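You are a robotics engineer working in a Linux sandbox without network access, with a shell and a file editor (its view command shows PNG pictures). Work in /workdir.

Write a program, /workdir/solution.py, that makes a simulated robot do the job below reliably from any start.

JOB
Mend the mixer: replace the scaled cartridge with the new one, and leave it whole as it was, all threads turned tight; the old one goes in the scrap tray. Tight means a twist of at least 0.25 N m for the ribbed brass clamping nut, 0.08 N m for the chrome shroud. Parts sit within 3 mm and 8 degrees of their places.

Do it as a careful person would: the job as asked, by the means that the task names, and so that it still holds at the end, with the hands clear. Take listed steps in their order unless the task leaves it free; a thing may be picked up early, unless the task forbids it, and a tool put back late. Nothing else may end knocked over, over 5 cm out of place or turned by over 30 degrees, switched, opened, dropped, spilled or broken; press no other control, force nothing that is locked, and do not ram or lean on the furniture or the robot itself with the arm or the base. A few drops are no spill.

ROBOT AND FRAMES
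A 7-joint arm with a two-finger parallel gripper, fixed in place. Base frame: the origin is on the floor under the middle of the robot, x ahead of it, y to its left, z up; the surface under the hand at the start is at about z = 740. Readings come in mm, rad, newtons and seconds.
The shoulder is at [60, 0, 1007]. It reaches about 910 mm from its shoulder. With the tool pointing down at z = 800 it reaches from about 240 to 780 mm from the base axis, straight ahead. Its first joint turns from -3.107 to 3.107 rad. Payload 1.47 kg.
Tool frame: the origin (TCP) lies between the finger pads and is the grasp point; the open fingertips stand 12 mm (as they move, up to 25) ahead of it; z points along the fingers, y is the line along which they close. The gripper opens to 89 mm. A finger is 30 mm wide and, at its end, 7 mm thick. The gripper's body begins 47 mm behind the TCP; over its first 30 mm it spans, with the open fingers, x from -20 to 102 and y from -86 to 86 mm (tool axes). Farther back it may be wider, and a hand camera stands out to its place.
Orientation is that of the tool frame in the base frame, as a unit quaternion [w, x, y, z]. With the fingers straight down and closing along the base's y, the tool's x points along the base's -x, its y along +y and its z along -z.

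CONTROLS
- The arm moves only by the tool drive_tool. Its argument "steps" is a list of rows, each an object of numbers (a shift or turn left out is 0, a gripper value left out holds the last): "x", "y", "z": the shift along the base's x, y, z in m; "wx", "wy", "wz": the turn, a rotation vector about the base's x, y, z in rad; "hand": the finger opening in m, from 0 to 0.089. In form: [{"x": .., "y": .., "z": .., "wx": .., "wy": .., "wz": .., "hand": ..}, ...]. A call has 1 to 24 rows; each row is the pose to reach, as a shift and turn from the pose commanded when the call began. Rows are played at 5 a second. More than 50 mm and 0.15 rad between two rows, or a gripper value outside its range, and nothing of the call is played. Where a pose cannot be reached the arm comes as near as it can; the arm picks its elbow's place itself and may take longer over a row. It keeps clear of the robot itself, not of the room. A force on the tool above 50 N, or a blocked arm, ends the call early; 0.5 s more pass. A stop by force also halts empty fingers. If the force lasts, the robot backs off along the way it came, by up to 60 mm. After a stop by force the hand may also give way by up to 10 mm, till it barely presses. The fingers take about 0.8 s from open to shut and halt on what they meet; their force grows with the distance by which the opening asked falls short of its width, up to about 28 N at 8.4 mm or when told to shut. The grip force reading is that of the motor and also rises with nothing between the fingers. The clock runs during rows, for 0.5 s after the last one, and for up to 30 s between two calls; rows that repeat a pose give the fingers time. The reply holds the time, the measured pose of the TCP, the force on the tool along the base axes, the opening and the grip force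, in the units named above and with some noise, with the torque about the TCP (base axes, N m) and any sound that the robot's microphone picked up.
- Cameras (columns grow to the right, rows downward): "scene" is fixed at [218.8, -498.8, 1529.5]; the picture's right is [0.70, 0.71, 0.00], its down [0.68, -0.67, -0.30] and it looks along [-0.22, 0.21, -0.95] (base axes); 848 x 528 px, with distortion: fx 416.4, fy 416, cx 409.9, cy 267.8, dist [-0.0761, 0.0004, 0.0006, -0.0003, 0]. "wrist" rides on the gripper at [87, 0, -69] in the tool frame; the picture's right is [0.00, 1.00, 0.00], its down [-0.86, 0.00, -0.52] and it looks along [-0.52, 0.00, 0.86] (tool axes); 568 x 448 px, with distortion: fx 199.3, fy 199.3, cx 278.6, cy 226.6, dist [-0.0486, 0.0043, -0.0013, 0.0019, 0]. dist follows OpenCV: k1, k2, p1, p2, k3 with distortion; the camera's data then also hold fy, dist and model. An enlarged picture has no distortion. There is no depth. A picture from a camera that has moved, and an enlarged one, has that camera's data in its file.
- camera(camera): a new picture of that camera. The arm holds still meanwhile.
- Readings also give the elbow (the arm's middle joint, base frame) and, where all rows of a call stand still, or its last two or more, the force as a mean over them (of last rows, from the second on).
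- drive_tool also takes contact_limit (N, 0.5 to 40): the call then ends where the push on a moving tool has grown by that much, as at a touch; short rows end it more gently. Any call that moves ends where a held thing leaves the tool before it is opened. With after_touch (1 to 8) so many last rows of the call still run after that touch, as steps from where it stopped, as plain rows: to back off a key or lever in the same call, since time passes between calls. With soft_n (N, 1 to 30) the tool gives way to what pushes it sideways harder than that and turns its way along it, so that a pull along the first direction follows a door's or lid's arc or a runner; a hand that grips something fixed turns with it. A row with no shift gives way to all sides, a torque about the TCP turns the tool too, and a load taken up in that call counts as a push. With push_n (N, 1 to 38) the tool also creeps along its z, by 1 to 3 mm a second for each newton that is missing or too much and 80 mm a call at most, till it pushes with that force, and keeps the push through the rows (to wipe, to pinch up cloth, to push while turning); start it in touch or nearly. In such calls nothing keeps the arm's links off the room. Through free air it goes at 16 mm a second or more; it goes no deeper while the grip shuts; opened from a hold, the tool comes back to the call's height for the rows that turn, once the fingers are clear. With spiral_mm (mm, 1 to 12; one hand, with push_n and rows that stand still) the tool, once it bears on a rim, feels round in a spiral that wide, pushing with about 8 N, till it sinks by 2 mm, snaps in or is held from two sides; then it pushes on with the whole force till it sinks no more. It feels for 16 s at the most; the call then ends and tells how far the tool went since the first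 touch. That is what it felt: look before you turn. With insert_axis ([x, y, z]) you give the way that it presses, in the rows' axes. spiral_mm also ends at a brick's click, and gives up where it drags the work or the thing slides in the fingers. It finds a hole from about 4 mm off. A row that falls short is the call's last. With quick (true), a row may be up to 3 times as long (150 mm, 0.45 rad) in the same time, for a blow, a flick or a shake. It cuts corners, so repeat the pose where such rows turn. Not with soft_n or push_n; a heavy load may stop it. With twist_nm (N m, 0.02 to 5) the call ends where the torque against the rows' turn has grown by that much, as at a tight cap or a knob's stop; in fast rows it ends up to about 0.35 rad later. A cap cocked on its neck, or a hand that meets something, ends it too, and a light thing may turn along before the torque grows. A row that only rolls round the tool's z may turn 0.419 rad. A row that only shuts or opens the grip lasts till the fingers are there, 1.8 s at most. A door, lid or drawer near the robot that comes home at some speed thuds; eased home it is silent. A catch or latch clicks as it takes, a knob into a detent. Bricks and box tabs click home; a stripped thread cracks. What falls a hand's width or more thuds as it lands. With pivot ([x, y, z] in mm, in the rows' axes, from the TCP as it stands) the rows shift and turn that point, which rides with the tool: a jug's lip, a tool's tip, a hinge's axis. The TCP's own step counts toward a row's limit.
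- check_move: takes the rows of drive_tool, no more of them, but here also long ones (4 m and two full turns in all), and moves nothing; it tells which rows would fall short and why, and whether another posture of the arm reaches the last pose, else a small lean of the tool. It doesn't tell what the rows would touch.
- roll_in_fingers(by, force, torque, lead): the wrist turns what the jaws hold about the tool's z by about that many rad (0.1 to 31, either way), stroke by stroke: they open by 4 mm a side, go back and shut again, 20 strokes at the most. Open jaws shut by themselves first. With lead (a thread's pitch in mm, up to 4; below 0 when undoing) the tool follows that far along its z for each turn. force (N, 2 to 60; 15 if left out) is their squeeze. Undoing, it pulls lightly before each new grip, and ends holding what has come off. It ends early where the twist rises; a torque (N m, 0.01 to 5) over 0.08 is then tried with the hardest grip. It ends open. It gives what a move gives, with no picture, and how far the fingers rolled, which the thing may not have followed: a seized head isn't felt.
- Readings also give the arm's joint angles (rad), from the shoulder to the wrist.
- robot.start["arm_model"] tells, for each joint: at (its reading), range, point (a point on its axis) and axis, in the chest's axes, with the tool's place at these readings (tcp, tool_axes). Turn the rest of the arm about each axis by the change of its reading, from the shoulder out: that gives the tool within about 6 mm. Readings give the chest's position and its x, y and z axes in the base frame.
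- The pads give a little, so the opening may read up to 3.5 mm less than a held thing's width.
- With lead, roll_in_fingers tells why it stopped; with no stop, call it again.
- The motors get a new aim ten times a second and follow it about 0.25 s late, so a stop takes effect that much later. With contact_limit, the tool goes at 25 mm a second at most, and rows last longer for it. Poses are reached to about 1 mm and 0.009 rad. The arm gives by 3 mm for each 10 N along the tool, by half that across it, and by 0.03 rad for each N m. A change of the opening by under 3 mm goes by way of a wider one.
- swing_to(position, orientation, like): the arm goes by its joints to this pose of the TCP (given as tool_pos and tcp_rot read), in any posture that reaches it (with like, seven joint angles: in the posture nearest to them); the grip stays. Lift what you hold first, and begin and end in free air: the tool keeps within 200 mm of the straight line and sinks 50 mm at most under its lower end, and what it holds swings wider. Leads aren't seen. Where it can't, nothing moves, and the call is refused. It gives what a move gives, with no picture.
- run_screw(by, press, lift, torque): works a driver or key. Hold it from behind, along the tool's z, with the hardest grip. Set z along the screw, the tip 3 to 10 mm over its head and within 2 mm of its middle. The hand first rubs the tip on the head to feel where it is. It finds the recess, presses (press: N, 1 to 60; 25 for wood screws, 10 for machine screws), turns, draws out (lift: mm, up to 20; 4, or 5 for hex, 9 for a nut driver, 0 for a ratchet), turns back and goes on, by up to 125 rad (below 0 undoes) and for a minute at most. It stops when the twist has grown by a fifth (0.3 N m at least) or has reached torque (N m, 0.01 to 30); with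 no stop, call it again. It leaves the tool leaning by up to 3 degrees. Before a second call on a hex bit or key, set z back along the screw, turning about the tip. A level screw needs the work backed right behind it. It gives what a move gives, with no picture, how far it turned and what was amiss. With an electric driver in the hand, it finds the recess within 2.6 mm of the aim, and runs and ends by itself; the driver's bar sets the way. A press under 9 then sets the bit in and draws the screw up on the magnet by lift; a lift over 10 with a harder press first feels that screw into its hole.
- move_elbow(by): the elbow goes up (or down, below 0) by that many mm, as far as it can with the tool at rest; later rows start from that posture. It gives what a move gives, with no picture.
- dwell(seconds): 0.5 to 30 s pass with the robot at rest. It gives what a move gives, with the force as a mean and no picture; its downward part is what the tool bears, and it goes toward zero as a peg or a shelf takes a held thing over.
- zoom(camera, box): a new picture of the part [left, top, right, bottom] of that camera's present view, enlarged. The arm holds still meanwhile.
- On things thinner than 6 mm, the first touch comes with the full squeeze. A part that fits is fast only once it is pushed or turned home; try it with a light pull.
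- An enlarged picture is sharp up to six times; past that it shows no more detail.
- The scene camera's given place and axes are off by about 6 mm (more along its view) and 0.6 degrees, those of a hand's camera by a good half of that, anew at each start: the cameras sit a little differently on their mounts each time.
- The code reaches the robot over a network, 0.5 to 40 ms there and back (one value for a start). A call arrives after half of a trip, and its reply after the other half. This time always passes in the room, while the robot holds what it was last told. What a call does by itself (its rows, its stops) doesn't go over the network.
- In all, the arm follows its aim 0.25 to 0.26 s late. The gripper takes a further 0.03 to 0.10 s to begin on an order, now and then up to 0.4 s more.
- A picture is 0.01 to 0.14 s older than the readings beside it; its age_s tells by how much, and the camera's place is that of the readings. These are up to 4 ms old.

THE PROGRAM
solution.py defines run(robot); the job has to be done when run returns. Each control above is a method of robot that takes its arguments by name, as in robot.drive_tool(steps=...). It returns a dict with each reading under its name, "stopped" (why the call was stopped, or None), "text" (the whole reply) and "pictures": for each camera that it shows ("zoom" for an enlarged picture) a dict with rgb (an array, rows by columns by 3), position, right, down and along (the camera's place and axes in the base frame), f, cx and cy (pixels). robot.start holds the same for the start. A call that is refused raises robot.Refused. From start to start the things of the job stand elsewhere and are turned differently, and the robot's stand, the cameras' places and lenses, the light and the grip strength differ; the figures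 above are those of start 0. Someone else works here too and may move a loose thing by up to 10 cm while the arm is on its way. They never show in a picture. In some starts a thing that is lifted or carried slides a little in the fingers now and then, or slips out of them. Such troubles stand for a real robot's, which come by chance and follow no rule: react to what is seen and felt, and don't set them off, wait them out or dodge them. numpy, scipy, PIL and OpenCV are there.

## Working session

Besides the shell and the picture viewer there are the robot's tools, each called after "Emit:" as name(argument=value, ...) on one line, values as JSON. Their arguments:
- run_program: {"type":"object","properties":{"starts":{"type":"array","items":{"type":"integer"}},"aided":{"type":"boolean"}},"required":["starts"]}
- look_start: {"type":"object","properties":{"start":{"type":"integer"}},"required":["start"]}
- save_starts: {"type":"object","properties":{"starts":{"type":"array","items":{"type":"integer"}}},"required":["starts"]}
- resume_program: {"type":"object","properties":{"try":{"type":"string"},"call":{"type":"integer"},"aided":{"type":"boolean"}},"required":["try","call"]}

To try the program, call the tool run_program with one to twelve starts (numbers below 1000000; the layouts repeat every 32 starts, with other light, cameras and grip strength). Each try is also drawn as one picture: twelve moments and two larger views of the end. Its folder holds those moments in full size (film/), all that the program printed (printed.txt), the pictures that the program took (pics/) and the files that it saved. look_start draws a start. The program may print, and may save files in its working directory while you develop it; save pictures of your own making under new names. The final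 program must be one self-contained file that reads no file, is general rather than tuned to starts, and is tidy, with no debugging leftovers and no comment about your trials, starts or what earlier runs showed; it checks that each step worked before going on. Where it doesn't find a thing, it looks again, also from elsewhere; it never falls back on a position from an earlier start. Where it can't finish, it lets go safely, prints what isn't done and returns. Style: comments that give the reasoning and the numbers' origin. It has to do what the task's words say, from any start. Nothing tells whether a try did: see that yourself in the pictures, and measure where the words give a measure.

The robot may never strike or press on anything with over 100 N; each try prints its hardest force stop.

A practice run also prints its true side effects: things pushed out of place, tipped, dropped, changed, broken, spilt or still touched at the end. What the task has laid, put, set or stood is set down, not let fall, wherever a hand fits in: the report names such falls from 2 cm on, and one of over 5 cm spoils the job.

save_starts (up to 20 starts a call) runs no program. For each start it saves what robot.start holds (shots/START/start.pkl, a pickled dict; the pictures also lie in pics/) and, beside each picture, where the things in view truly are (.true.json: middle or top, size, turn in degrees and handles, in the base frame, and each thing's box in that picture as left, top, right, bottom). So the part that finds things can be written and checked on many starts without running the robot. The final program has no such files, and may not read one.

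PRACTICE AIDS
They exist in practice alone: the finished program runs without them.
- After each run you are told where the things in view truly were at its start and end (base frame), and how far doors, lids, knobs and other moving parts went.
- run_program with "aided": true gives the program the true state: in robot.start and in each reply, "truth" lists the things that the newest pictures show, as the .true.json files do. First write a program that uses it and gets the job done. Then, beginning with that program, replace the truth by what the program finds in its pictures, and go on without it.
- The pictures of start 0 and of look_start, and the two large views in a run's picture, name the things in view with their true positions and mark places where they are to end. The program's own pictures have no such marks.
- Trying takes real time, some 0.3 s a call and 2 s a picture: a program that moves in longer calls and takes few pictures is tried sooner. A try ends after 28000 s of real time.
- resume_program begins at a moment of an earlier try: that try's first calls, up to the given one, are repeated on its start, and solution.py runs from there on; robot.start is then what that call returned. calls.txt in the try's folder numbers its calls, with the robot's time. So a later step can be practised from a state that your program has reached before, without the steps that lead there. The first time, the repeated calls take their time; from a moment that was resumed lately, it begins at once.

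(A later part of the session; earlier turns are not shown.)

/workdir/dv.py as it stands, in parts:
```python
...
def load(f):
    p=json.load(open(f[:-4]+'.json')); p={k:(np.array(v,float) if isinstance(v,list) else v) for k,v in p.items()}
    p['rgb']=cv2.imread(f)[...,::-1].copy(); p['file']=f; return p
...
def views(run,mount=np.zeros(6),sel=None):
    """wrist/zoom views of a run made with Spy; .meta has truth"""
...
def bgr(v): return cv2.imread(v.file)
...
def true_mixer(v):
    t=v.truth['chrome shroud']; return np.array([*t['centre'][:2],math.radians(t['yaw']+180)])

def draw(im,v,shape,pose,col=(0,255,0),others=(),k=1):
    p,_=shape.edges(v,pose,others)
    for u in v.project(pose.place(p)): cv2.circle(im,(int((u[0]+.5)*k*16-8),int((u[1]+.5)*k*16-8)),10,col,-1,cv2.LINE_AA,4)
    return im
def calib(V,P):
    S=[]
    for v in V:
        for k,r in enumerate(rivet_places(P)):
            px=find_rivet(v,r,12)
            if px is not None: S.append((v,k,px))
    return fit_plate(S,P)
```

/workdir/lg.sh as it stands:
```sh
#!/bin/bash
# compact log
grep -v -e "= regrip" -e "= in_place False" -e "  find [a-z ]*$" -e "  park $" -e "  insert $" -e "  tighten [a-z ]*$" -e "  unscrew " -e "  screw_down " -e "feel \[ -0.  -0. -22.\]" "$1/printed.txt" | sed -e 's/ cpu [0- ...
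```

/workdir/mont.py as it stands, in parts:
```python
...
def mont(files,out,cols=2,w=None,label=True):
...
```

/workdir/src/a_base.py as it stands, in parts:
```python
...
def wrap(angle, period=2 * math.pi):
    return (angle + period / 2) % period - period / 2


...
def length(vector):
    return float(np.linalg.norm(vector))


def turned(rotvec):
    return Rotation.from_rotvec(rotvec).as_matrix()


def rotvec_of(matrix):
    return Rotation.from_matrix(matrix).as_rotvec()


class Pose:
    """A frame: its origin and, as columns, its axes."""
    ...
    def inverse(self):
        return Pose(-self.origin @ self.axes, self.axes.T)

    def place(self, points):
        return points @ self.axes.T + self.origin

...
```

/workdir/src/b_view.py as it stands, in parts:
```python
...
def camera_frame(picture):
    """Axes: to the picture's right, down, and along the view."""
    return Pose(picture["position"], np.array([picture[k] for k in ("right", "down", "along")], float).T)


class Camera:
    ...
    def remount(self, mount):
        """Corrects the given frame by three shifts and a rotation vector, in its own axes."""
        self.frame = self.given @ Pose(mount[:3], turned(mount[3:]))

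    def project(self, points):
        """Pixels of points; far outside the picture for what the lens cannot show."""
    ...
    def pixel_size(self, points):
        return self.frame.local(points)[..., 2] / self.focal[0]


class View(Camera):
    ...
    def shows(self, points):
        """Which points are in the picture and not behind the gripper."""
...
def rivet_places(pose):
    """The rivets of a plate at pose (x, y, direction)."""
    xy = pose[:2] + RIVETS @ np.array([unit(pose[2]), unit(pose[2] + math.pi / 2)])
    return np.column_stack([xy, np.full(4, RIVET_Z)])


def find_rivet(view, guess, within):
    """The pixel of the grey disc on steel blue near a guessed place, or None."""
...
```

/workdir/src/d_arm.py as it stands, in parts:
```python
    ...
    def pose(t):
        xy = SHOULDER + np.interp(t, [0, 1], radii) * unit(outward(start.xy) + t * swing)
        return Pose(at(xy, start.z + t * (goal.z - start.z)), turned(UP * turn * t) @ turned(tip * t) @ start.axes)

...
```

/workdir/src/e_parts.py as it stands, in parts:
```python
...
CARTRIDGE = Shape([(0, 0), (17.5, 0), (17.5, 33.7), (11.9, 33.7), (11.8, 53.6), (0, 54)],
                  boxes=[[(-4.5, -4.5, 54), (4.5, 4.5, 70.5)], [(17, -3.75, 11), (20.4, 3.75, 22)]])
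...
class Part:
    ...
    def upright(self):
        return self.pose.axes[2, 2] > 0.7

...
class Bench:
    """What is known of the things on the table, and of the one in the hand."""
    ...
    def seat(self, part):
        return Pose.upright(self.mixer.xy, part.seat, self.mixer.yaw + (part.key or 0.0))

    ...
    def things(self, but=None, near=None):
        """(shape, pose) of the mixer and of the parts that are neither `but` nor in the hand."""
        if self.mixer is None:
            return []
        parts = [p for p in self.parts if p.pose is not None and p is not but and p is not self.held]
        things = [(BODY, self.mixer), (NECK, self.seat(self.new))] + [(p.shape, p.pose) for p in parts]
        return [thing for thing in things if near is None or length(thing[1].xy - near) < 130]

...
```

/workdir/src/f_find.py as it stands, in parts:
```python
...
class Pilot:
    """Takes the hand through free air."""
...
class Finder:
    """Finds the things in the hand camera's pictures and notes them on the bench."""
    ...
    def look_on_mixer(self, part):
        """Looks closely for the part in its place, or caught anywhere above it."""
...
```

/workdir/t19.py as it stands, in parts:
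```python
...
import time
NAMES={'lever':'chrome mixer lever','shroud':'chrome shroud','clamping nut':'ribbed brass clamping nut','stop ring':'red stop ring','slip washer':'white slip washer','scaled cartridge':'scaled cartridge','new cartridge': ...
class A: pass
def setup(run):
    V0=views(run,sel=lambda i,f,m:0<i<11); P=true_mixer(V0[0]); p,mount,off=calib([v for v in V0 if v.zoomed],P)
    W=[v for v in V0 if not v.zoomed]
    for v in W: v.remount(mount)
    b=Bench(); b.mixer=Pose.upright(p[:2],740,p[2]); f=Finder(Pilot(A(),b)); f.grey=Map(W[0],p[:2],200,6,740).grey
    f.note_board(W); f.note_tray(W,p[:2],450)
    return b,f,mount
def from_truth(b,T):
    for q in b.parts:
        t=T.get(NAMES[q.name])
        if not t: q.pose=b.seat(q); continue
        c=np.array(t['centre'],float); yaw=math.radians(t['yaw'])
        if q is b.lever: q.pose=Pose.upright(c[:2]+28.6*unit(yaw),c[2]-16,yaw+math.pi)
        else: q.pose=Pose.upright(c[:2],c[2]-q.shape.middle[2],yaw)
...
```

```bash
cd /workdir && ./lg.sh data/024_start7 170 | head -230
```

```text
 0.0 #0 survey 
 29.3 #16 = candidates [array([724., 275.])]
 29.3 #16 = survey mixer [614.8 249.3] 89.9 mount [-1.4 0.4 0.6] tray [575.8 66.3] new [724.4 274.7] board [957. 587.6] err [-0.2 -0.7] -0.1
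 29.3 #16 take_off lever True
 56.9 #19 = pick op 43.4 tool [614.8 249.7 901.1] tilt 0 roll -1.17
 59.5 #21 = look_in_hand 0.46 grip [-0.4 0.9 25.7] [616.1 249.9 910.7] yaw 89.8 tilt 0.0 | err [1.2 -1.5 0.7] ttilt 3 dyaw -0.2
 64.7 #23 DROPPED lever [500.8 252.2 936.6]
lever: the part slipped out of the fingers (dev)
 64.7 #23 free_hand 
 68.0 #25 take_off lever False
 79.3 #31 = candidates [array([436., 289.])]
 94.1 #35 = note lever 0.61 [435. 292.9 769.3] yaw 34.3 tilt 180.0 | err [0.6 0.1 1.3] ttilt 176 dyaw 1.3
 94.1 #35 take_off shroud True
 113.6 #39 = pick op 53.1 tool [614.6 249. 861.3] tilt 0 roll -0.80
 115.5 #40 turn 1.80 went 1.69 Tz 0.01 F [4.3 1.7 -1.5] 
 128.4 #46 turn 4.84 went 4.48 Tz 0.00 F [0.3 0.7 -2.8] 
 142.8 #53 turn 4.86 went 4.52 Tz 0.02 F [-0.2 -0.2 -0.3] 
 149.4 #57 = look_in_hand 0.77 grip [0.4 0.5 37.7] [614.9 250.7 911.8] yaw 8.4 tilt 1.1 | err [0.4 0.8 0.9] ttilt 0
 155.2 #59 DROPPED shroud [483.8 169.4 950.2]
shroud: the part slipped out of the fingers (dev)
 155.2 #59 free_hand 
 158.4 #61 take_off shroud False
 169.5 #67 = candidates [array([728., 529.])]
 182.6 #73 = note shroud 0.01 [707.9 496.2 766.1] yaw -90.0 tilt 90.0 | err [-173.1 178.3 -0.9] ttilt 90
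 202.8 #81 = candidates [array([466., -461.])]
 213.9 #85 = note shroud 0.44 [507. -504. 766.1] yaw -41.3 tilt 90.0 | err [-394.3 -831.2 -0.9] ttilt 90
 213.9 #85 take_off stop ring True
 229.1 #89 = pick op 33.7 tool [614.4 249.4 888.1] tilt 0 roll -0.14
 232.0 #91 = look_in_hand 0.77 grip [0.2 0.9 24.3] [616. 250. 912.4] yaw 89.9 tilt 0.0 | err [0. -1. 0.9] ttilt 0
 237.0 #93 DROPPED stop ring [575.7 225.5 935.]
stop ring: the part slipped out of the fingers (dev)
 237.0 #93 free_hand 
 241.6 #96 take_off stop ring False
 254.0 #102 = candidates []
 261.7 #106 = note stop ring 0.49 [614.1 248.4 866.4] yaw 89.9 tilt 0.0 | err [0.1 -0.6 -2.1] ttilt 20
 269.4 #110 = pick op 33.3 tool [614. 248.8 892.4] tilt 0 roll -0.13
 272.2 #112 = look_in_hand 0.35 grip [-0.2 -0.9 17.8] [612.5 248.5 919.1] yaw 89.7 tilt 0.0 | err [-1.5 -0.5 5.6] ttilt 20
 287.1 #118 = set_down [485.4 170.2 764.9] tilt 0
 287.1 #118 take_off clamping nut True
 296.6 #123 = pick op 47.2 tool [615. 249.7 861.9] tilt 0 roll -0.60
 298.5 #124 turn 2.00 went 1.91 Tz 0.04 F [3.2 1.8 -2.9] 
 310.8 #129 turn 4.87 went 4.54 Tz -0.04 F [-0.1 3.5 -5.7] 
 325.2 #136 turn 4.87 went 4.54 Tz -0.04 F [-3.5 -0.8 -2.3] 
 336.9 #141 turn 4.86 went 4.53 Tz 0.00 F [-0.6 2.9 -2.5] 
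 348.6 #146 turn 4.87 went 4.53 Tz 0.02 F [-2.4 -0.8 -0.8] 
 355.0 #150 = look_in_hand 0.76 grip [-1.8 0.7 27.9] [617.1 250.6 915.4] yaw 8.8 tilt 0.7 | err [1.1 0.8 -0.1] ttilt 0
 361.1 #152 DROPPED clamping nut [442.5 410. 939.5]
clamping nut: the part slipped out of the fingers (dev)
 361.1 #152 free_hand 
 364.3 #154 take_off clamping nut False
 375.3 #160 = candidates [array([471., 396.])]
 384.6 #164 = note clamping nut 0.86 [470.4 394.8 740.] yaw -38.5 tilt 0.0 | err [-0.6 -0.2 0.5] ttilt 0
 384.6 #164 take_off slip washer True
 395.7 #167 = pick op 33.9 tool [614.6 249. 880.2] tilt 0 roll -0.16
slip washer: the part slipped out of the fingers
 399.5 #168 free_hand 
 402.9 #170 take_off slip washer False
 416.0 #176 = candidates []
 423.6 #180 = note slip washer 0.62 [614.7 249.3 854.8] yaw 89.9 tilt 0.0 | err [-0.3 -0.7 1.5] ttilt 0
 432.4 #184 = pick op 33.9 tool [615.3 249.2 880.7] tilt 0 roll -0.17
 435.8 #186 = look_in_hand 0.74 grip [-0.2 0.9 26.6] [616.9 248.1 910.] yaw 89.9 tilt 0.1 | err [-0.1 -0.9 0.7] ttilt 0
 440.7 #188 DROPPED slip washer [435.6 208. 939.2]
slip washer: the part slipped out of the fingers (dev)
 440.7 #188 free_hand 
 443.9 #190 take_off slip washer False
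 455.5 #196 = candidates [array([479., 226.])]
 463.2 #200 = note slip washer 0.98 [479.5 225.9 740.] yaw 140.1 tilt 0.0 | err [-0.5 -0.1 0.7] ttilt 0
 463.2 #200 scrap scaled cartridge True
 470.9 #204 = pick op 24.1 tool [614.9 249.6 880.9] tilt 0 roll -1.32
 480.0 #207 DROPPED scaled cartridge [507.3 57.7 960.5]
scaled cartridge: the part slipped out of the fingers (dev)
 480.0 #207 free_hand 
 483.3 #209 scrap scaled cartridge False
 497.1 #215 = candidates [array([871., 329.])]
 514.6 #223 = note scaled cartridge 0.25 [866.6 375.3 761.6] yaw -51.1 tilt 90.9 | err [326.4 297.7 -0.4] ttilt 90 dyaw -171.1
 538.3 #233 = candidates [array([862., 316.]), array([638., -443.])]
 561.4 #239 = note scaled cartridge 0.10 [619.2 -467.9 740.] yaw 163.4 tilt 0.0 | err [69.8 -510.5 12.5] ttilt 90 dyaw 43.4
 585.5 #245 = candidates [array([544., 41.])]
 610.6 #255 = note scaled cartridge 0.80 [530.1 74. 762.5] yaw 37.2 tilt 90.7 | err [-0.4 0.1 -2.5] ttilt 90 dyaw -82.8
 610.6 #255 put_on new cartridge True
 633.5 #261 = note new cartridge 0.51 [725.1 275.3 740.] yaw -84.7 tilt 0.0 | err [0.3 -0.2 -0.5] ttilt 0 dyaw -6.7
 655.2 #265 = pick op 23.9 tool [724. 273.3 802.2] tilt 5 roll -0.70
 663.6 #268 DROPPED new cartridge [645. 256.1 947.7]
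new cartridge: the part slipped out of the fingers (dev)
 663.6 #268 free_hand 
 666.9 #270 put_on new cartridge False
 680.4 #276 = candidates [array([728., 261.])]
 700.5 #284 = note new cartridge 0.78 [694.7 265.4 758.] yaw 88.3 tilt 90.0 | err [-0.7 1.1 -2.2] ttilt 90 dyaw -89.7
 722.0 #287 = pick op 34.3 tool [732.7 264.5 776.1] tilt 5 roll 0.50
 726.5 #289 = look_in_hand 0.62 grip [-39.4 0.8 14.6] [696.1 264.7 847.2] yaw 88.3 tilt 90.0 | err [-0.4 0.5 -2.1] ttilt 90 dyaw -89.7
 744.3 #295 = set_down [404. -87.4 777.5] tilt 5
 744.3 #295 put_on new cartridge False
 755.6 #301 = note new cartridge 0.61 [391.5 -125.1 758.4] yaw -15.9 tilt 90.0 | err [0.5 -1.3 -1.2] ttilt 90 dyaw 89.1
 780.9 #306 = pick op 34.4 tool [404.8 -78.8 775.1] tilt 25 roll -0.68
new cartridge: the part slipped out of the fingers
 783.5 #307 free_hand 
 789.3 #310 put_on new cartridge False
 801.1 #316 = note new cartridge 0.58 [391.9 -122.1 758.5] yaw 163.7 tilt 90.0 | err [-1.8 -0.8 -1.9] ttilt 90 dyaw -89.3
 825.9 #321 = pick op 34.4 tool [405.1 -77. 774.4] tilt 25 roll -0.65
 830.4 #323 = look_in_hand 0.74 grip [-35.8 1.2 34.8] [393.6 -122.8 846.2] yaw 163.5 tilt 89.9 | err [-1.1 -0.5 -2.1] ttilt 90 dyaw -90.5
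new cartridge: the new cartridge did not touch down
 842.8 #327 free_hand 
 860.8 #335 put_on new cartridge False
 872.1 #344 = note new cartridge 0.67 [368.3 373.4 740.] yaw -99.7 tilt 0.0 | err [0.1 -1.1 -0.5] ttilt 0 dyaw 2.3
 890.3 #347 = pick op 24.2 tool [368.7 373.2 801.3] tilt 0 roll 0.65
 898.9 #350 = look_in_hand 0.69 grip [-1.7 0.4 60.4] [613.3 250.7 911.7] yaw 177.5 tilt 0.7 | err [-0.6 1.8 0.1] ttilt 0 dyaw -0.5
 909.6 #356 feel [-0. -0. -8.] -> True went [0. 0.2 -2.3] F [-0.3 -0.4 0.3]
 915.7 #357 rest {'push_n': 10, 'spiral_mm': 3} went [0.2 -9.8 0.1] F [-1.1 1.6 7.2] | clock: 915.7
 920.6 #360 = look_in_hand 0.67 grip [-3.2 0.9 60.4] [614.5 250.9 910.5] yaw 179.8 tilt 1.5 | err [-0.8 1.9 0.] ttilt 2 dyaw -0.2
 935.8 #370 feel [-0. -0. -8.] -> True went [0.1 0.1 -3.] F [0. 0.4 0.5]
 942.0 #371 rest {'push_n': 10, 'spiral_mm': 3} went [-0.6 3. -21.5] F [-0.8 0.5 5.4] stopped in row 3: it sank and bears again, or is held from two sides; the comman | c
 943.1 #372 rest {'push_n': 15} went [0.3 -0.4 -0.3] F [-5. -0.5 10.9] | clock: 943.1
 943.1 #372 = insert [615.6 254. 820.9] yaw -177.6 tilt 2.4 | err [-0.4 2.5 0.3] ttilt 1 dyaw 0.4
 946.2 #374 put_on new cartridge False
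 956.8 #380 = note new cartridge 0.54 [614.9 250.1 822.3] yaw 176.4 tilt 0.0 | err [-0.6 0.2 1.8] ttilt 0 dyaw -4.6
 966.8 #384 = pick op 23.9 tool [615.5 249.9 882.7] tilt 0 roll -2.62
 972.5 #387 = look_in_hand 0.62 grip [0.5 1. 59.3] [615.2 250.9 912.7] yaw -177.1 tilt 0.0 | err [-0.3 0.8 3.2] ttilt 0 dyaw -1.1
 982.6 #393 feel [-0. -0. -8.] -> True went [-0.3 0.8 -3.2] F [-0.1 2.4 -1.1]
1001.2 #394 rest {'push_n': 10, 'spiral_mm': 3} went [-0.4 1.4 -19.5] F [-0.7 0.1 6.4] | clock: 1001.2
1002.3 #395 rest {'push_n': 15} went [0.2 0.1 0.] F [-1.8 -2.4 12.8] | clock: 1002.3
1002.3 #395 = insert [615.5 251.2 823.1] yaw 179.7 tilt 0.9 | err [-0.4 0.5 2.6] ttilt 0 dyaw -2.3
1005.8 #397 put_on new cartridge False
1016.8 #403 = note new cartridge 0.54 [614.6 249.7 822.4] yaw 177.6 tilt 0.0 | err [-0.9 -0.2 1.9] ttilt 0 dyaw -4.4
1025.9 #406 = pick op 24.3 tool [614.7 250.1 883.] tilt 0 roll 1.04
1031.6 #409 = look_in_hand 0.67 grip [0.1 1.1 58.9] [614.5 249.4 912.6] yaw -175.9 tilt 0.0 | err [-1. -0.7 3.1] ttilt 0 dyaw 0.1
1038.3 #412 feel [-0. -0. -8.] -> True went [0.4 0.1 -1.7] F [-0.4 -0.7 -0.9]
1046.1 #413 rest {'push_n': 10, 'spiral_mm': 3} went [-2.9 -0.6 -20.2] F [-2.4 0.1 5.5] stopped in row 3: it sank and bears again, or is held from two sides; the comman |
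1047.3 #414 rest {'push_n': 15} went [1.1 0.2 -0.6] F [-2.1 0.6 10.9] | clock: 1047.3
1047.3 #414 = insert [614.9 249.7 823.8] yaw 179.7 tilt 1.7 | err [-0.5 -0.8 3.2] ttilt 1 dyaw 0.7
1050.3 #416 put_on new cartridge False
1061.4 #422 = note new cartridge 0.53 [614.7 249.4 822.4] yaw 174.6 tilt 0.0 | err [-0.8 -0.5 1.9] ttilt 0 dyaw -4.4
1074.6 #427 = pick op 23.9 tool [614.9 249.3 883.5] tilt 0 roll -2.65
1080.3 #430 = look_in_hand 0.69 grip [-0.9 0.8 62.1] [616. 250.1 910.] yaw -177.1 tilt 1.2 | err [0.8 1.3 0.5] ttilt 0 dyaw -2.1
1098.7 #441 feel [-0. -0. -22.4] -> True went [-0.2 0.1 -16.7] F [3.2 0.2 -0.2]
1099.8 #442 rest {'push_n': 15} went [0.4 0.5 -0.4] F [-1.6 -0.3 10.2] | clock: 1099.8
1099.8 #442 = insert [615.6 250.5 821.3] yaw 179.9 tilt 0.5 | err [0.8 0.4 0.8] ttilt 0 dyaw -2.1
1102.9 #444 put_on new cartridge False
1114.0 #450 = note new cartridge 0.52 [613.9 250.5 821.3] yaw -179.0 tilt 0.0 | err [-0.6 0.5 0.8] ttilt 0 dyaw -1.0
1123.3 #453 = pick op 23.9 tool [614.5 250.3 882.] tilt 0 roll 1.03
1129.0 #456 = look_in_hand 0.75 grip [-1.7 0.4 62.2] [614.2 249.8 909.4] yaw -179.4 tilt 0.9 | err [-1.7 2. -0.1] ttilt 0 dyaw -0.4
1143.3 #465 feel [-0. -0. -8.] -> True went [-0.5 1.4 -5.6] F [-1.2 0.7 -0.4]
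1151.1 #466 rest {'push_n': 10, 'spiral_mm': 3} went [-1.6 -0.2 -19.8] F [-1.3 2. 5.8] stopped in row 3: it sank and bears again, or is held from two sides; the comman | 
1152.2 #467 rest {'push_n': 15} went [0.5 0.1 -0.4] F [-2.1 0.8 10.] | clock: 1152.2
1152.2 #467 = insert [614.4 251.6 819.6] yaw 178.9 tilt 1.4 | err [-2. 2.4 -1.] ttilt 1 dyaw -0.1
1155.8 #469 put_on new cartridge False
1166.8 #475 = note new cartridge 0.50 [614.6 249.2 822.1] yaw -175.6 tilt 0.0 | err [0.1 -0.9 1.6] ttilt 0 dyaw 5.4
1178.0 #479 = pick op 24.2 tool [614.5 249.7 882.7] tilt 0 roll -2.66
1183.7 #482 = look_in_hand 0.63 grip [-0.4 0.9 61.5] [616.1 250.6 910.8] yaw 173.2 tilt 0.0 | err [0.7 0.8 0.3] ttilt 0 dyaw -0.8
1199.8 #491 feel [-0. -0. -21.2] -> True went [0. -0.1 -15.9] F [0.4 -0.1 -0.6]
1201.0 #492 rest {'push_n': 15} went [0.9 0.2 0.] F [-2.7 -0.7 10.] | clock: 1201.0
1201.0 #492 = insert [616. 250.6 821.3] yaw 179.6 tilt 0.2 | err [0.4 0.5 0.8] ttilt 0 dyaw -0.4
Stopped: it did not work in ten goes. Not done: fit the new cartridge; fit the slip washer; fit the clamping nut; fit the stop ring; fit the shroud; fit the lever.
1204.5 #494 end
```

```bash
cd /workdir && cat mont.py && cat > t22.py <<'EOF'
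from t19 import *
run=sys.argv[1]; ns=list(map(int,sys.argv[2:]))
b,f,mount=setup(run)
V=views(run,mount,sel=lambda i,fn,m:ns[0]<=m['n']<=ns[1] and 'zoom' in fn)
print([v.meta['n'] for v in V], V[-1].truth['new cartridge'])
for q in b.parts: q.pose=None
b.new.pose=b.seat(b.new)
f.close_views=lambda *a:V; f.note=lambda part,s,pose:print(s,pose.origin,math.degrees(pose.yaw),math.degrees(pose.tilt)) or setattr(part,'pose',pose)
f.look_on_mixer(b.new)
oth=b.things(but=b.new)
mont([bgr(v) for v in V]+[draw(bgr(v),v,CARTRIDGE,b.new.pose,others=oth) for v in V],'v/a.png',3)
EOF
python3 t22.py 024_start7 375 380
```

```text
import sys, cv2, numpy as np
def mont(files,out,cols=2,w=None,label=True):
    ims=[cv2.imread(f) if isinstance(f,str) else f for f in files]
    H,W=ims[0].shape[:2]
    if w: H=int(H*w/W); W=w
    o=[]
    for f,i in zip(files,ims):
        s=min(W/i.shape[1],H/i.shape[0]); j=cv2.resize(i,(int(i.shape[1]*s),int(i.shape[0]*s)),interpolation=cv2.INTER_AREA if s<1 else cv2.INTER_CUBIC)
        c=np.zeros((H,W,3),np.uint8); c[:j.shape[0],:j.shape[1]]=j
        if label and isinstance(f,str): cv2.putText(c,f.split('/')[-1][:-4] if label is True else f,(4,16),0,0.5,(0,255,255),1)
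        o.append(c)
    while len(o)%cols: o.append(np.zeros((H,W,3),np.uint8))
    cv2.imwrite(out,np.vstack([np.hstack(o[i:i+cols]) for i in range(0,len(o),cols)]))
if __name__=='__main__':
    mont(sys.argv[4:],sys.argv[1],int(sys.argv[2]),int(sys.argv[3]) or None)
[376, 378, 380] {'name': 'new cartridge', 'centre': [614.0, 250.0, 856.0], 'size': [35.0, 38.0, 72.0], 'yaw': -89.0, 'tilt': 0, 'foot_top_z': [820.0, 892.0]}
0.544917900230419 [614.94 250.07 822.33] 176.4374834237384 0.0
```

View /workdir/v/a.png

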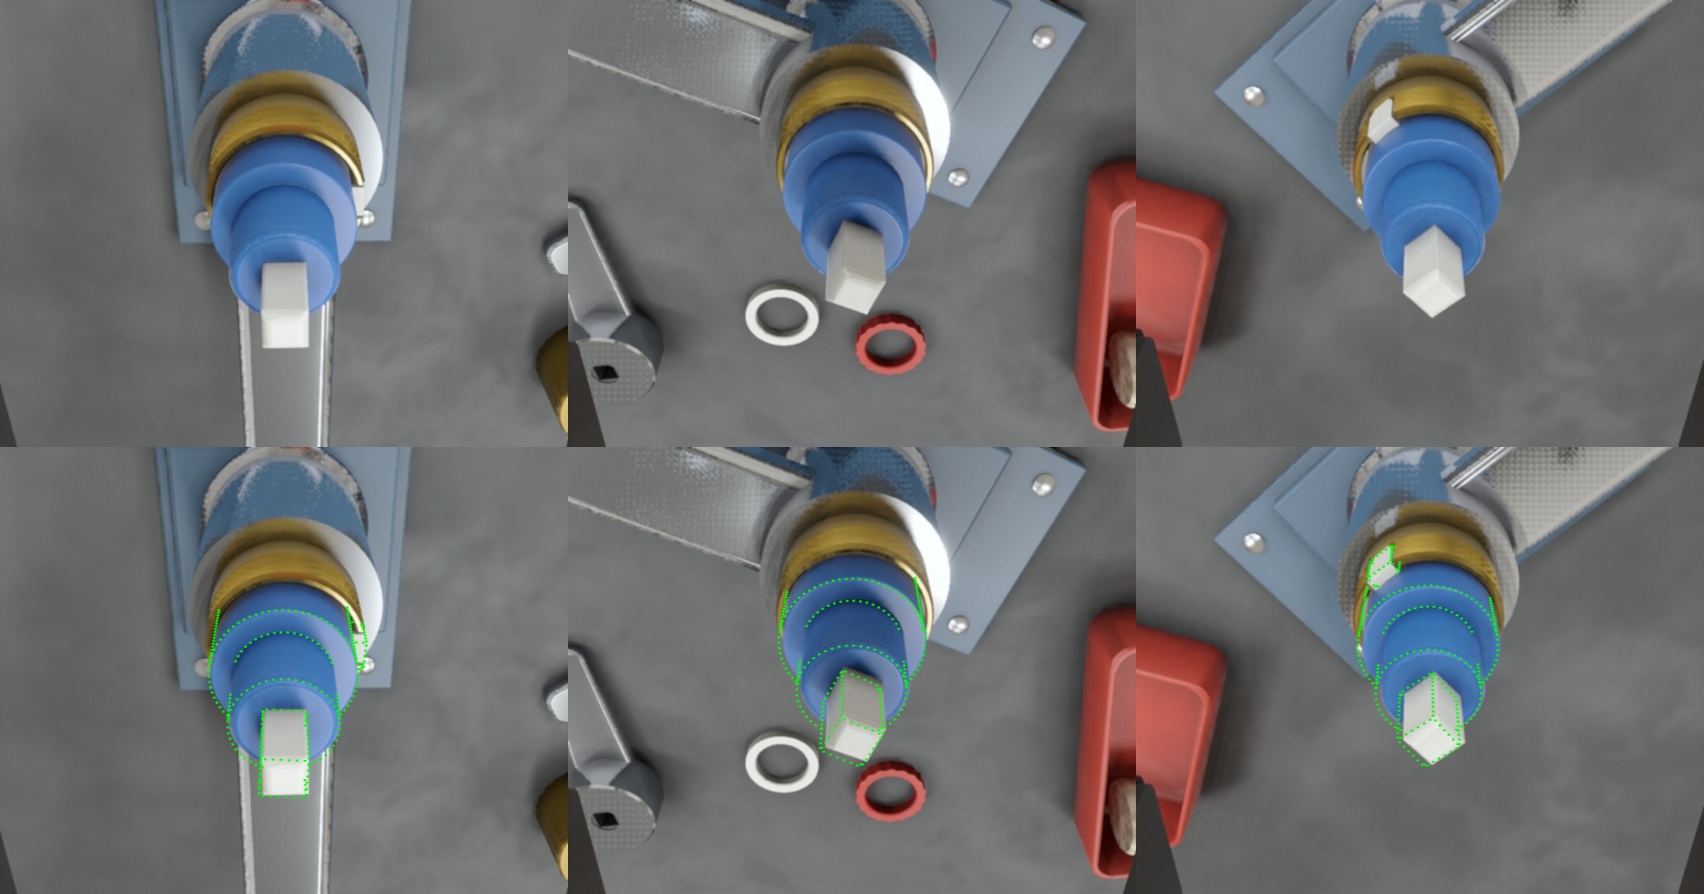

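```bash
cd /workdir && cat > t23.py <<'EOF'
from t19 import *
run=sys.argv[1]
V=views(run)
E=np.array([[*(v.tool.inverse()@camera_frame(load(v.file))).origin,*np.degrees(rotvec_of((V[1].tool.inverse()@V[1].given).axes.T@(v.tool.inverse()@v.given).axes)),math.degrees(v.tool.yaw),v.zoomed] for v in V])
print(E[:14]); print(E.std(0))
b,f,mount=setup(run); print('mount',mount[:3],np.degrees(mount[3:]))
P=np.array([*b.mixer.xy,b.mixer.yaw])
for v in V:
    if not v.zoomed or length(v.tool.xy-P[:2])>100: continue
    v.remount(mount); o=[]
    for k,r in enumerate(rivet_places(P)):
        if not v.shows(r[None])[0]: continue
        px=find_rivet(v,r,4)
        if px is not None: o.append((px-v.project(r))*v.pixel_size(r))
    if o: print(v.meta['n'],v.meta['tag'],v.tool.origin,round(math.degrees(v.tool.yaw)),*o)
EOF
python3 t23.py 024_start7
```

```text
[[  86.4     1.1   -69.5     0.23   -0.17   -0.12  180.      0.  ]
 [  87.37   -1.21  -69.02    0.      0.      0.     24.6     0.  ]
 [  87.37   -1.21  -69.12    0.      0.     -0.     24.6     1.  ]
 [  85.58    0.01  -69.21    0.26   -0.09   -0.05 -110.78    0.  ]
 [  85.58    0.01  -69.21    0.26   -0.08   -0.05 -110.78    1.  ]
 [  86.55   -1.42  -69.46    0.18    0.11   -0.01  -20.51    0.  ]
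 [  86.55   -1.42  -69.46    0.18    0.11   -0.01  -20.51    1.  ]
 [  87.76   -0.02  -69.36    0.06   -0.15   -0.07   69.64    0.  ]
 [  87.76   -0.02  -69.36    0.06   -0.15   -0.06   69.64    1.  ]
 [  86.85    1.19  -69.24    0.25   -0.29   -0.13  159.13    0.  ]
 [  86.85    1.19  -69.24    0.25   -0.3    -0.13  159.13    1.  ]
 [  87.9     0.13  -69.5     0.04   -0.15   -0.15   90.08    1.  ]
 [  86.81    0.77  -69.19    0.21   -0.14   -0.1   144.11    0.  ]
 [  87.36   -0.66  -69.42    0.13   -0.07   -0.05   29.91    0.  ]]
[ 0.74  0.76  0.17  0.1   0.1   0.06 92.89  0.48]
mount [-1.41  0.41  0.64] [ 0.37 -0.15 -0.01]
4 survey  [ 545.8  221.6 1040.2] 25 [ 0.04 -0.01] [0.01 0.02] [ 0.02 -0.02]
7 survey  [564.  266.2 965.2] -111 [ 0.05 -0.03] [0.12 0.01] [-0.12  0.08]
10 survey  [597.3 194.5 934.4] -21 [0.01 0.05] [ 0.05 -0.02]
13 survey  [563.9 268.  935.2] 70 [-0.12 -0.17]
16 survey  [595.6 195.5 965.8] 159 [-0.07  0.03] [0.01 0.08] [-0.02 -0.04]
57 look_in_hand  [614.9 250.1 949.5] 160 [ 0.13 -0.15]
180 find slip washer [615.2 249.1 928.4] 76 [ 0.03 -0.27]
259 find new cartridge [710.6 269.9 860.3] 23 [-0.32  0.17]
282 find new cartridge [706.2 251.4 921. ] 21 [-0.48  0.16]
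350 look_in_hand  [613.2 248.8 972. ] -105 [-0.11 -0.04]
360 look_in_hand  [615.4 247.4 970.9] -103 [-0.24 -0.12]
380 find new cartridge [614.2 249.9 929.2] 139 [0.22 0.2 ]
387 look_in_hand  [615.5 249.9 972. ] 163 [ 0.24 -0.14]
399 find new cartridge [615.7 249.9 929.5] 139 [0.04 0.1 ]
422 find new cartridge [614.5 248.9 928.3] 139 [0.34 0.12]
430 look_in_hand  [614.9 249.7 972.1] 164 [ 0.35 -0.27]
446 find new cartridge [615.4 249.5 929.1] 139 [0.21 0.08]
456 look_in_hand  [615.4 248.3 971.6] -66 [-0.02  0.25]
473 find new cartridge [614.3 249.8 928.7] 24 [-0.09 -0.11]
475 find new cartridge [615.3 249.2 929.3] 139 [0.38 0.09]
482 look_in_hand  [615.5 249.9 972.3] 155 [-0.04 -0.14]
```

```bash
cd /workdir && cat > t24.py <<'EOF'
from t19 import *
for run in ['024_start7','021_start3','022_start26','022_start4','023_start10']:
    V=views(run); C=[camera_frame(load(v.file)) for v in V]
    keep=[i for i,v in enumerate(V) if v.tool.tilt<0.1]
    E0=V[1].tool.inverse()@C[1]
    def res(p): return np.array([rotvec_of((turned(p[:3])@V[i].tool.axes@E0.axes@turned(p[3:]))@C[i].axes.T) for i in keep]).ravel()
    r=optimize.least_squares(lambda p:np.r_[res(p),p[2]*0.1],np.zeros(6))
    print(run,len(keep),'Rb',np.degrees(r.x[:3]),'res',np.degrees(res(r.x).reshape(-1,3).std(0)),'before',np.degrees(res(np.zeros(6)).reshape(-1,3).std(0)))
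    def res2(p): return np.array([V[i].tool.place(p[3:])+p[:3]-C[i].origin for i in keep]).ravel()
    r=optimize.least_squares(lambda p:np.r_[res2(p),p[2]*0.1],np.r_[0,0,0,E0.origin])
    print('    shift',r.x,'res',res2(r.x).reshape(-1,3).std(0))
EOF
python3 t24.py; cat data/024_start7/pics/000_wrist.json; ls data/024_start7/pics | head; sed -n 1,3p data/024_start7/meta.jsonl | cut -c1-200
```

```text
024_start7 109 Rb [-0.1   0.08 -0.01] res [0.05 0.05 0.05] before [0.14 0.15 0.05]
    shift [  0.31   0.99  -0.59  86.69  -0.02 -69.86] res [0.18 0.17 0.15]
021_start3 60 Rb [ 0.05 -0.    0.1 ] res [0.05 0.04 0.04] before [0.07 0.06 0.04]
    shift [ -0.22   1.05   0.42  86.67   0.04 -68.81] res [0.16 0.18 0.16]
022_start26 57 Rb [-0.    0.    0.03] res [0.05 0.04 0.04] before [0.05 0.04 0.04]
    shift [ -0.38   1.09   1.38  86.67  -0.01 -67.9 ] res [0.15 0.14 0.17]
022_start4 63 Rb [ 0.01 -0.11 -0.45] res [0.04 0.05 0.05] before [0.08 0.09 0.05]
    shift [ -1.48   0.16  -0.63  86.68   0.01 -69.87] res [0.15 0.15 0.19]
023_start10 122 Rb [0.04 0.05 0.35] res [0.05 0.05 0.05] before [0.06 0.07 0.05]
    shift [  1.16   0.36   0.82  86.7   -0.   -68.47] res [0.17 0.17 0.16]
{"position": [290.8, 379.0, 1157.6], "right": [-0.0003, 1.0, -0.0017], "down": [0.8565, 0.0011, 0.5161], "along": [0.5161, -0.0013, -0.8565], "f": 199.3, "cx": 278.6, "cy": 226.6, "fy": 199.3, "dist": [-0.0486, 0.0043, -0.0013, 0.0019, 0], "model": "radial", "age_s": 0.046}000_scene.json
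000_scene.png
000_wrist.json
000_wrist.png
004_wrist.json
004_wrist.png
005_zoom.json
005_zoom.png
008_wrist.json
008_wrist.png
{"n": 0, "call": "start", "tag": "", "pos": [377.2, 377.9, 1088.1], "rot": [0.0, 0.0, 1.0, 0.0], "op": 88.6, "truth": [{"name": "new cartridge", "centre": [725.0, 274.0, 776.0], "size": [35.0, 38.0, 7
{"n": 3, "call": "camera", "tag": "survey ", "pos": [545.8, 221.6, 1040.2], "rot": [-0.002, 0.977, 0.213, 0.0], "op": 88.6, "truth": [{"name": "new cartridge", "centre": [725.0, 274.0, 776.0], "size":
{"n": 4, "call": "zoom", "tag": "survey ", "pos": [545.8, 221.6, 1040.2], "rot": [-0.002, 0.977, 0.213, 0.0], "op": 88.6, "truth": [{"name": "new cartridge", "centre": [725.0, 274.0, 776.0], "size": [
```

```bash
cd /workdir && cat > t25.py <<'EOF'
from t19 import *
def rb(V):
    E0=V[1].tool.inverse()@V[1].given
    def res(p): return np.array([rotvec_of((turned([p[0],p[1],0])@v.tool.axes@E0.axes@turned(p[2:]))@v.given.axes.T) for v in V]).ravel()
    return np.r_[optimize.least_squares(res,np.zeros(5)).x[:2],0]
for run in sys.argv[1:]:
  for mode in 'none','all','tool':
    V=views(run); R=rb(V) if mode=='all' else np.zeros(3)
    if mode=='all': print('Rb',np.degrees(R),'survey only',np.degrees(rb(V[:11])))
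    eye=np.array([86.68,0,-69.]); 
    E=Rotation.from_matrix([v.tool.axes.T@turned(-rb(V[:30]))@v.given.axes for v in V[:30]]).mean().as_matrix() if mode=='tool' else None
    E0=(V[0].tool.inverse()@V[0].given)
    for v in V:
        ax=turned(-R)@v.given.axes if mode!='tool' else v.tool.axes@E
        v.given=Pose(v.tool.origin+ax@E0.axes.T@E0.origin,ax); v.remount(np.zeros(6))
    P=true_mixer(V[1]); p,mount,off=calib([v for v in V[1:11] if v.zoomed],P)
    for v in V: v.remount(mount)
    print(run,mode,'plate',p[:2]-P[:2],'mount',mount[:3],np.degrees(mount[3:]),'off',np.median(off))
    b=Bench(); b.mixer=Pose.upright(p[:2],740,p[2]); f=Finder(Pilot(A(),b))
    # groups of close views on the mixer
    Z=[v for v in V if v.zoomed and v.meta['tag'].startswith('find ')]
    G=[]
    for v in Z:
        q=next(p for p in b.parts if p.name==v.meta['tag'][5:]); n=3 if q.shape is CARTRIDGE else 2
        if G and G[-1][0] is q and len(G[-1][1])<n: G[-1][1].append(v)
        else: G.append((q,[v]))
    out=[]
    for q,W in G:
        t=W[-1].truth[NAMES[q.name]]
        if t['centre'][2]<815 or t['tilt']>5: continue
        for o in b.parts: o.pose=None
        from_truth(b,W[-1].truth)
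        f.close_views=lambda *a:W; f.note=lambda part,s,pose:print('   ',part.name,f'{s:.2f}',pose.origin-b.seat(q).origin,f'{math.degrees(wrap(pose.yaw-b.seat(q).yaw)):.1f}')
        f.look_on_mixer(q)
EOF
python3 t25.py 024_start7 022_start26
```

```text
024_start7 none plate [-0.16 -0.67] mount [-1.42  0.41  0.63] [ 0.37 -0.15 -0.01] off 0.06025503525782859
    slip washer 0.59 [-0.3  -0.05  0.69] 0.0
    new cartridge 0.55 [0.09 0.74 2.32] -3.4
    new cartridge 0.54 [-0.26  0.41  2.44] -2.2
    new cartridge 0.53 [-0.16  0.04  2.42] -5.2
    new cartridge 0.51 [-0.96  1.14  1.4 ] 1.9
    new cartridge 0.50 [-0.21 -0.09  2.09] 4.5
Rb [-0.1   0.08  0.  ] survey only [-0.14  0.09  0.  ]
024_start7 all plate [ 0.14 -0.26] mount [-1.81 -0.04  0.59] [ 0.28 -0.08  0.01] off 0.06017234946013522
    slip washer 0.64 [-0.21 -0.29  0.71] 0.0
    new cartridge 0.63 [0.1  0.46 1.59] -2.8
    new cartridge 0.64 [-0.28  0.21  1.5 ] -1.4
    new cartridge 0.61 [-0.15 -0.12  1.44] -4.2
    new cartridge 0.62 [-0.78  0.37  1.73] -2.0
    new cartridge 0.59 [-0.6  -0.22  1.34] -5.2
024_start7 tool plate [0.02 0.12] mount [-3.35 -1.01  0.52] [ 0.11  0.27 -0.17] off 0.10396234310846927
    slip washer 0.82 [ 0.11 -0.14 -0.33] 0.0
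    new cartridge 0.74 [0.47 0.24 0.34] -0.2
    new cartridge 0.74 [ 0.1  -0.11  0.2 ] 1.5
    new cartridge 0.74 [ 0.2  -0.48  0.26] -1.8
    new cartridge 0.72 [-0.62 -0.02  0.45] 0.1
    new cartridge 0.74 [-0.2  -0.58  0.17] -1.5
022_start26 none plate [-0.16  0.32] mount [-4.58  1.25 -1.03] [0.22 0.06 0.13] off 0.08137949471094538
    new cartridge 0.74 [-0.09  0.39  0.5 ] 0.0
    slip washer 0.88 [ 0.99  0.06 -0.44] 0.0
    clamping nut 0.77 [ 0.07 -0.08  0.08] 0.0
    stop ring 0.75 [ 0.47 -0.13 -0.21] 0.0
    shroud 0.62 [-0.02  0.08 -0.07] 0.0
    lever 0.71 [ 0.1  -0.27  0.12] -0.5
Rb [-0.  0.  0.] survey only [ 0.   -0.02  0.  ]
022_start26 all plate [-0.15  0.32] mount [-4.58  1.25 -1.03] [0.22 0.06 0.13] off 0.08180637437972713
    new cartridge 0.74 [-0.09  0.38  0.5 ] 0.0
    slip washer 0.88 [ 0.98  0.05 -0.45] 0.0
    clamping nut 0.77 [ 0.06 -0.08  0.07] 0.0
    stop ring 0.75 [ 0.46 -0.14 -0.22] 0.0
    shroud 0.62 [-0.02  0.08 -0.07] 0.0
    lever 0.71 [ 0.09 -0.28  0.12] -0.5
022_start26 tool plate [-0.18  0.16] mount [-3.89  0.81 -1.14] [ 0.14 -0.1   0.28] off 0.07998259668336749
    new cartridge 0.72 [0.09 0.6  0.23] 0.4
    slip washer 0.87 [ 1.19  0.12 -0.68] 0.0
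    clamping nut 0.75 [ 0.39 -0.12 -0.26] 0.0
    stop ring 0.74 [ 0.79 -0.07 -0.41] 0.0
    shroud 0.68 [-0.01  0.14 -0.44] 0.0
    lever 0.70 [ 0.38 -0.23 -0.17] -0.3
```

```bash
cd /workdir && cat > t26.py <<'EOF'
from t19 import *
ims=[]
for run in ['024_start7','022_start26','021_start3']:
    V=views(run,sel=lambda i,f,m:i in(1,) or (m['tag'].startswith('look_in_hand') and i<16))
    v=V[0]; im=bgr(v)
    ims.append(im)
    ims.append(cv2.resize(im[224:224+150,160:160+190],(568,448),interpolation=cv2.INTER_CUBIC))
    ims.append(bgr(V[-1]))
mont(ims,'v/a.png',3)
EOF
python3 t26.py
```

```text
(no output)
```

View /workdir/v/a.png

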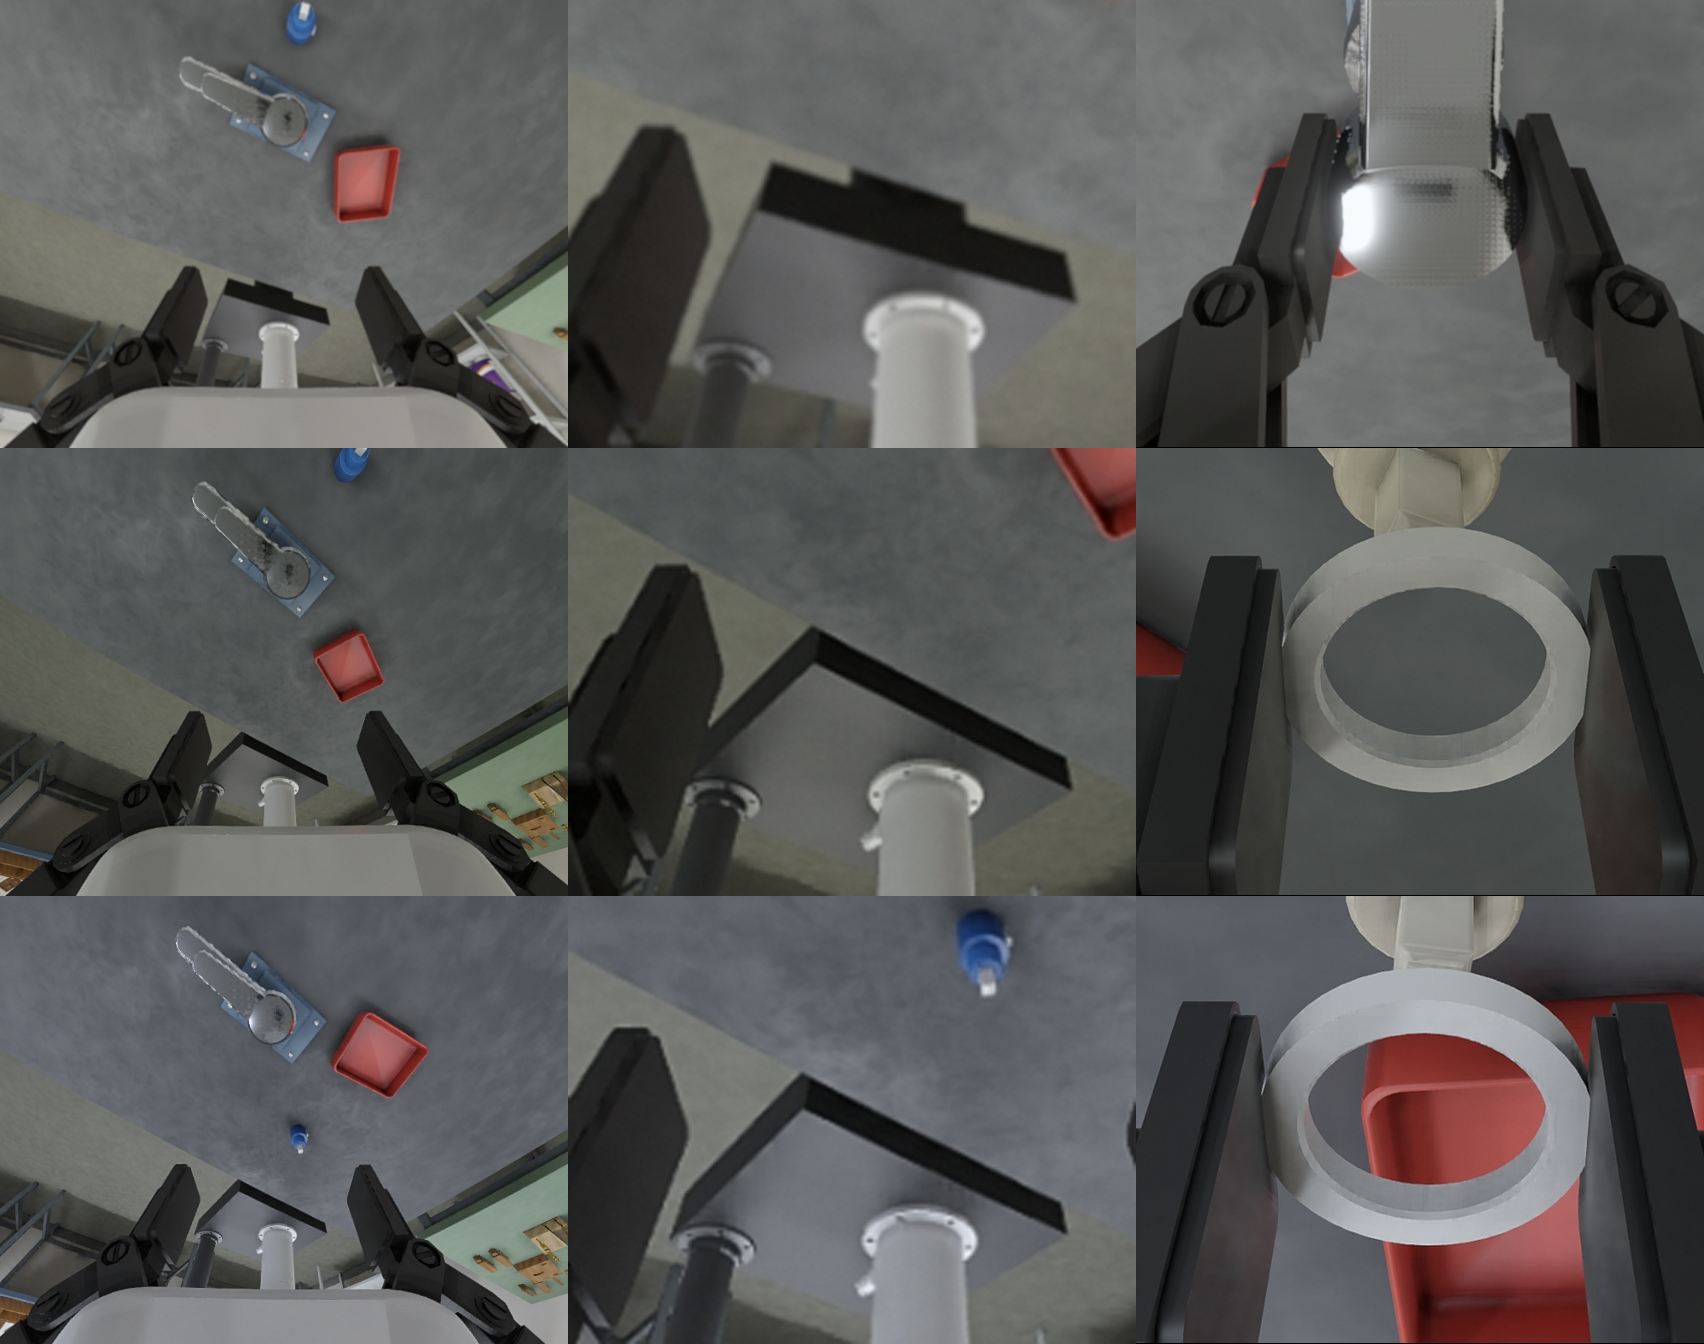

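```bash
cd /workdir && cat > t27.py <<'EOF'
from t19 import *
import pickle
RUNS=sorted(os.path.basename(d) for d in glob.glob('data/0*'))
def tviews(run,n=11):
    V=views(run,sel=lambda i,f,m:i<n)
    eye=V[0].tool.inverse()@camera_frame(load(V[0].file))
    for v in V: v.given=v.tool@eye; v.remount(np.zeros(6))
    return V
if __name__=='__main__':
  out={}
  for run in RUNS:
    try:
        V=tviews(run); 
        if 'chrome shroud' not in V[1].truth: print(run,'no truth'); continue
        P=true_mixer(V[1]); Z=[v for v in V[1:] if v.zoomed]
        p,mount,off=calib(Z,P)
        V2=views(run,sel=lambda i,f,m:0<i<11 and 'zoom' in f); p2,m2,off2=calib(V2,P)
        print(run,len(Z),[round(v.opening,1) for v in V[1:6]],'tool',p[:2]-P[:2],f'{np.median(off):.2f}','pic',p2[:2]-P[:2],f'{np.median(off2):.2f}')
        out[run]=(p,mount,p[:2]-P[:2],p2[:2]-P[:2])
    except Exception as e: print(run,'fail',repr(e))
  print(np.std([o[2] for o in out.values()],0),np.std([o[3] for o in out.values()],0))
  pickle.dump(out,open('data/cal27.pkl','wb'))
EOF
python3 t27.py
```

```text
016_start10 5 [88.9, 88.9, 88.9, 88.9, 88.9] tool [-0.13  0.38] 0.11 pic [-0.27  0.54] 0.12
016_start18 5 [88.7, 88.7, 88.7, 88.7, 88.7] tool [0.   0.14] 0.15 pic [0.04 0.13] 0.09
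016_start19 5 [88.8, 88.8, 88.8, 88.8, 88.8] tool [0.01 0.38] 0.18 pic [0.02 0.68] 0.13
016_start2 5 [88.9, 88.9, 88.9, 88.9, 88.9] tool [-0.01 -0.15] 0.07 pic [0.05 0.16] 0.13
016_start23 5 [88.6, 88.6, 88.6, 88.6, 88.6] tool [0.41 0.49] 0.17 pic [0.1  0.28] 0.10
016_start24 5 [88.6, 88.6, 88.6, 88.6, 88.6] tool [-0.12  0.35] 0.15 pic [-0.24  0.03] 0.11
016_start26 5 [88.6, 88.6, 88.6, 88.6, 88.6] tool [0.06 0.08] 0.13 pic [0.02 0.1 ] 0.10
016_start3 5 [88.9, 88.9, 88.9, 88.9, 88.9] tool [-0.04  0.29] 0.13 pic [-0.12  0.44] 0.09
016_start4 5 [88.6, 88.6, 88.6, 88.6, 88.6] tool [-0.16  0.02] 0.16 pic [0.13 0.13] 0.13
016_start5 5 [88.7, 88.7, 88.7, 88.7, 88.7] tool [-0.18  0.2 ] 0.09 pic [-0.2  0.1] 0.06
017_start12 9 [88.9, 88.9, 88.9, 88.9, 88.9] tool [0.1  0.12] 0.10 pic [ 0.3  -0.13] 0.11
017_start3 9 [88.9, 88.9, 88.9, 88.9, 88.9] tool [-0.28  0.26] 0.39 pic [-0.22  0.37] 0.13
021_start3 5 [88.9, 88.9, 88.9, 88.9, 88.9] tool [-0.29  0.33] 0.19 pic [-0.09  0.32] 0.12
022_start26 5 [88.6, 88.6, 88.6, 88.6, 88.6] tool [-0.18  0.16] 0.08 pic [-0.15  0.32] 0.08
022_start4 5 [88.6, 88.6, 88.6, 88.6, 88.6] tool [-0.02  0.25] 0.16 pic [0.19 0.08] 0.13
023_start10 5 [88.9, 88.9, 88.9, 88.9, 88.9] tool [-0.09  0.54] 0.11 pic [-0.21  0.49] 0.10
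024_start7 5 [88.6, 88.6, 88.6, 88.6, 88.6] tool [0.02 0.12] 0.11 pic [-0.16 -0.67] 0.06
[0.16 0.17] [0.16 0.3 ]
```

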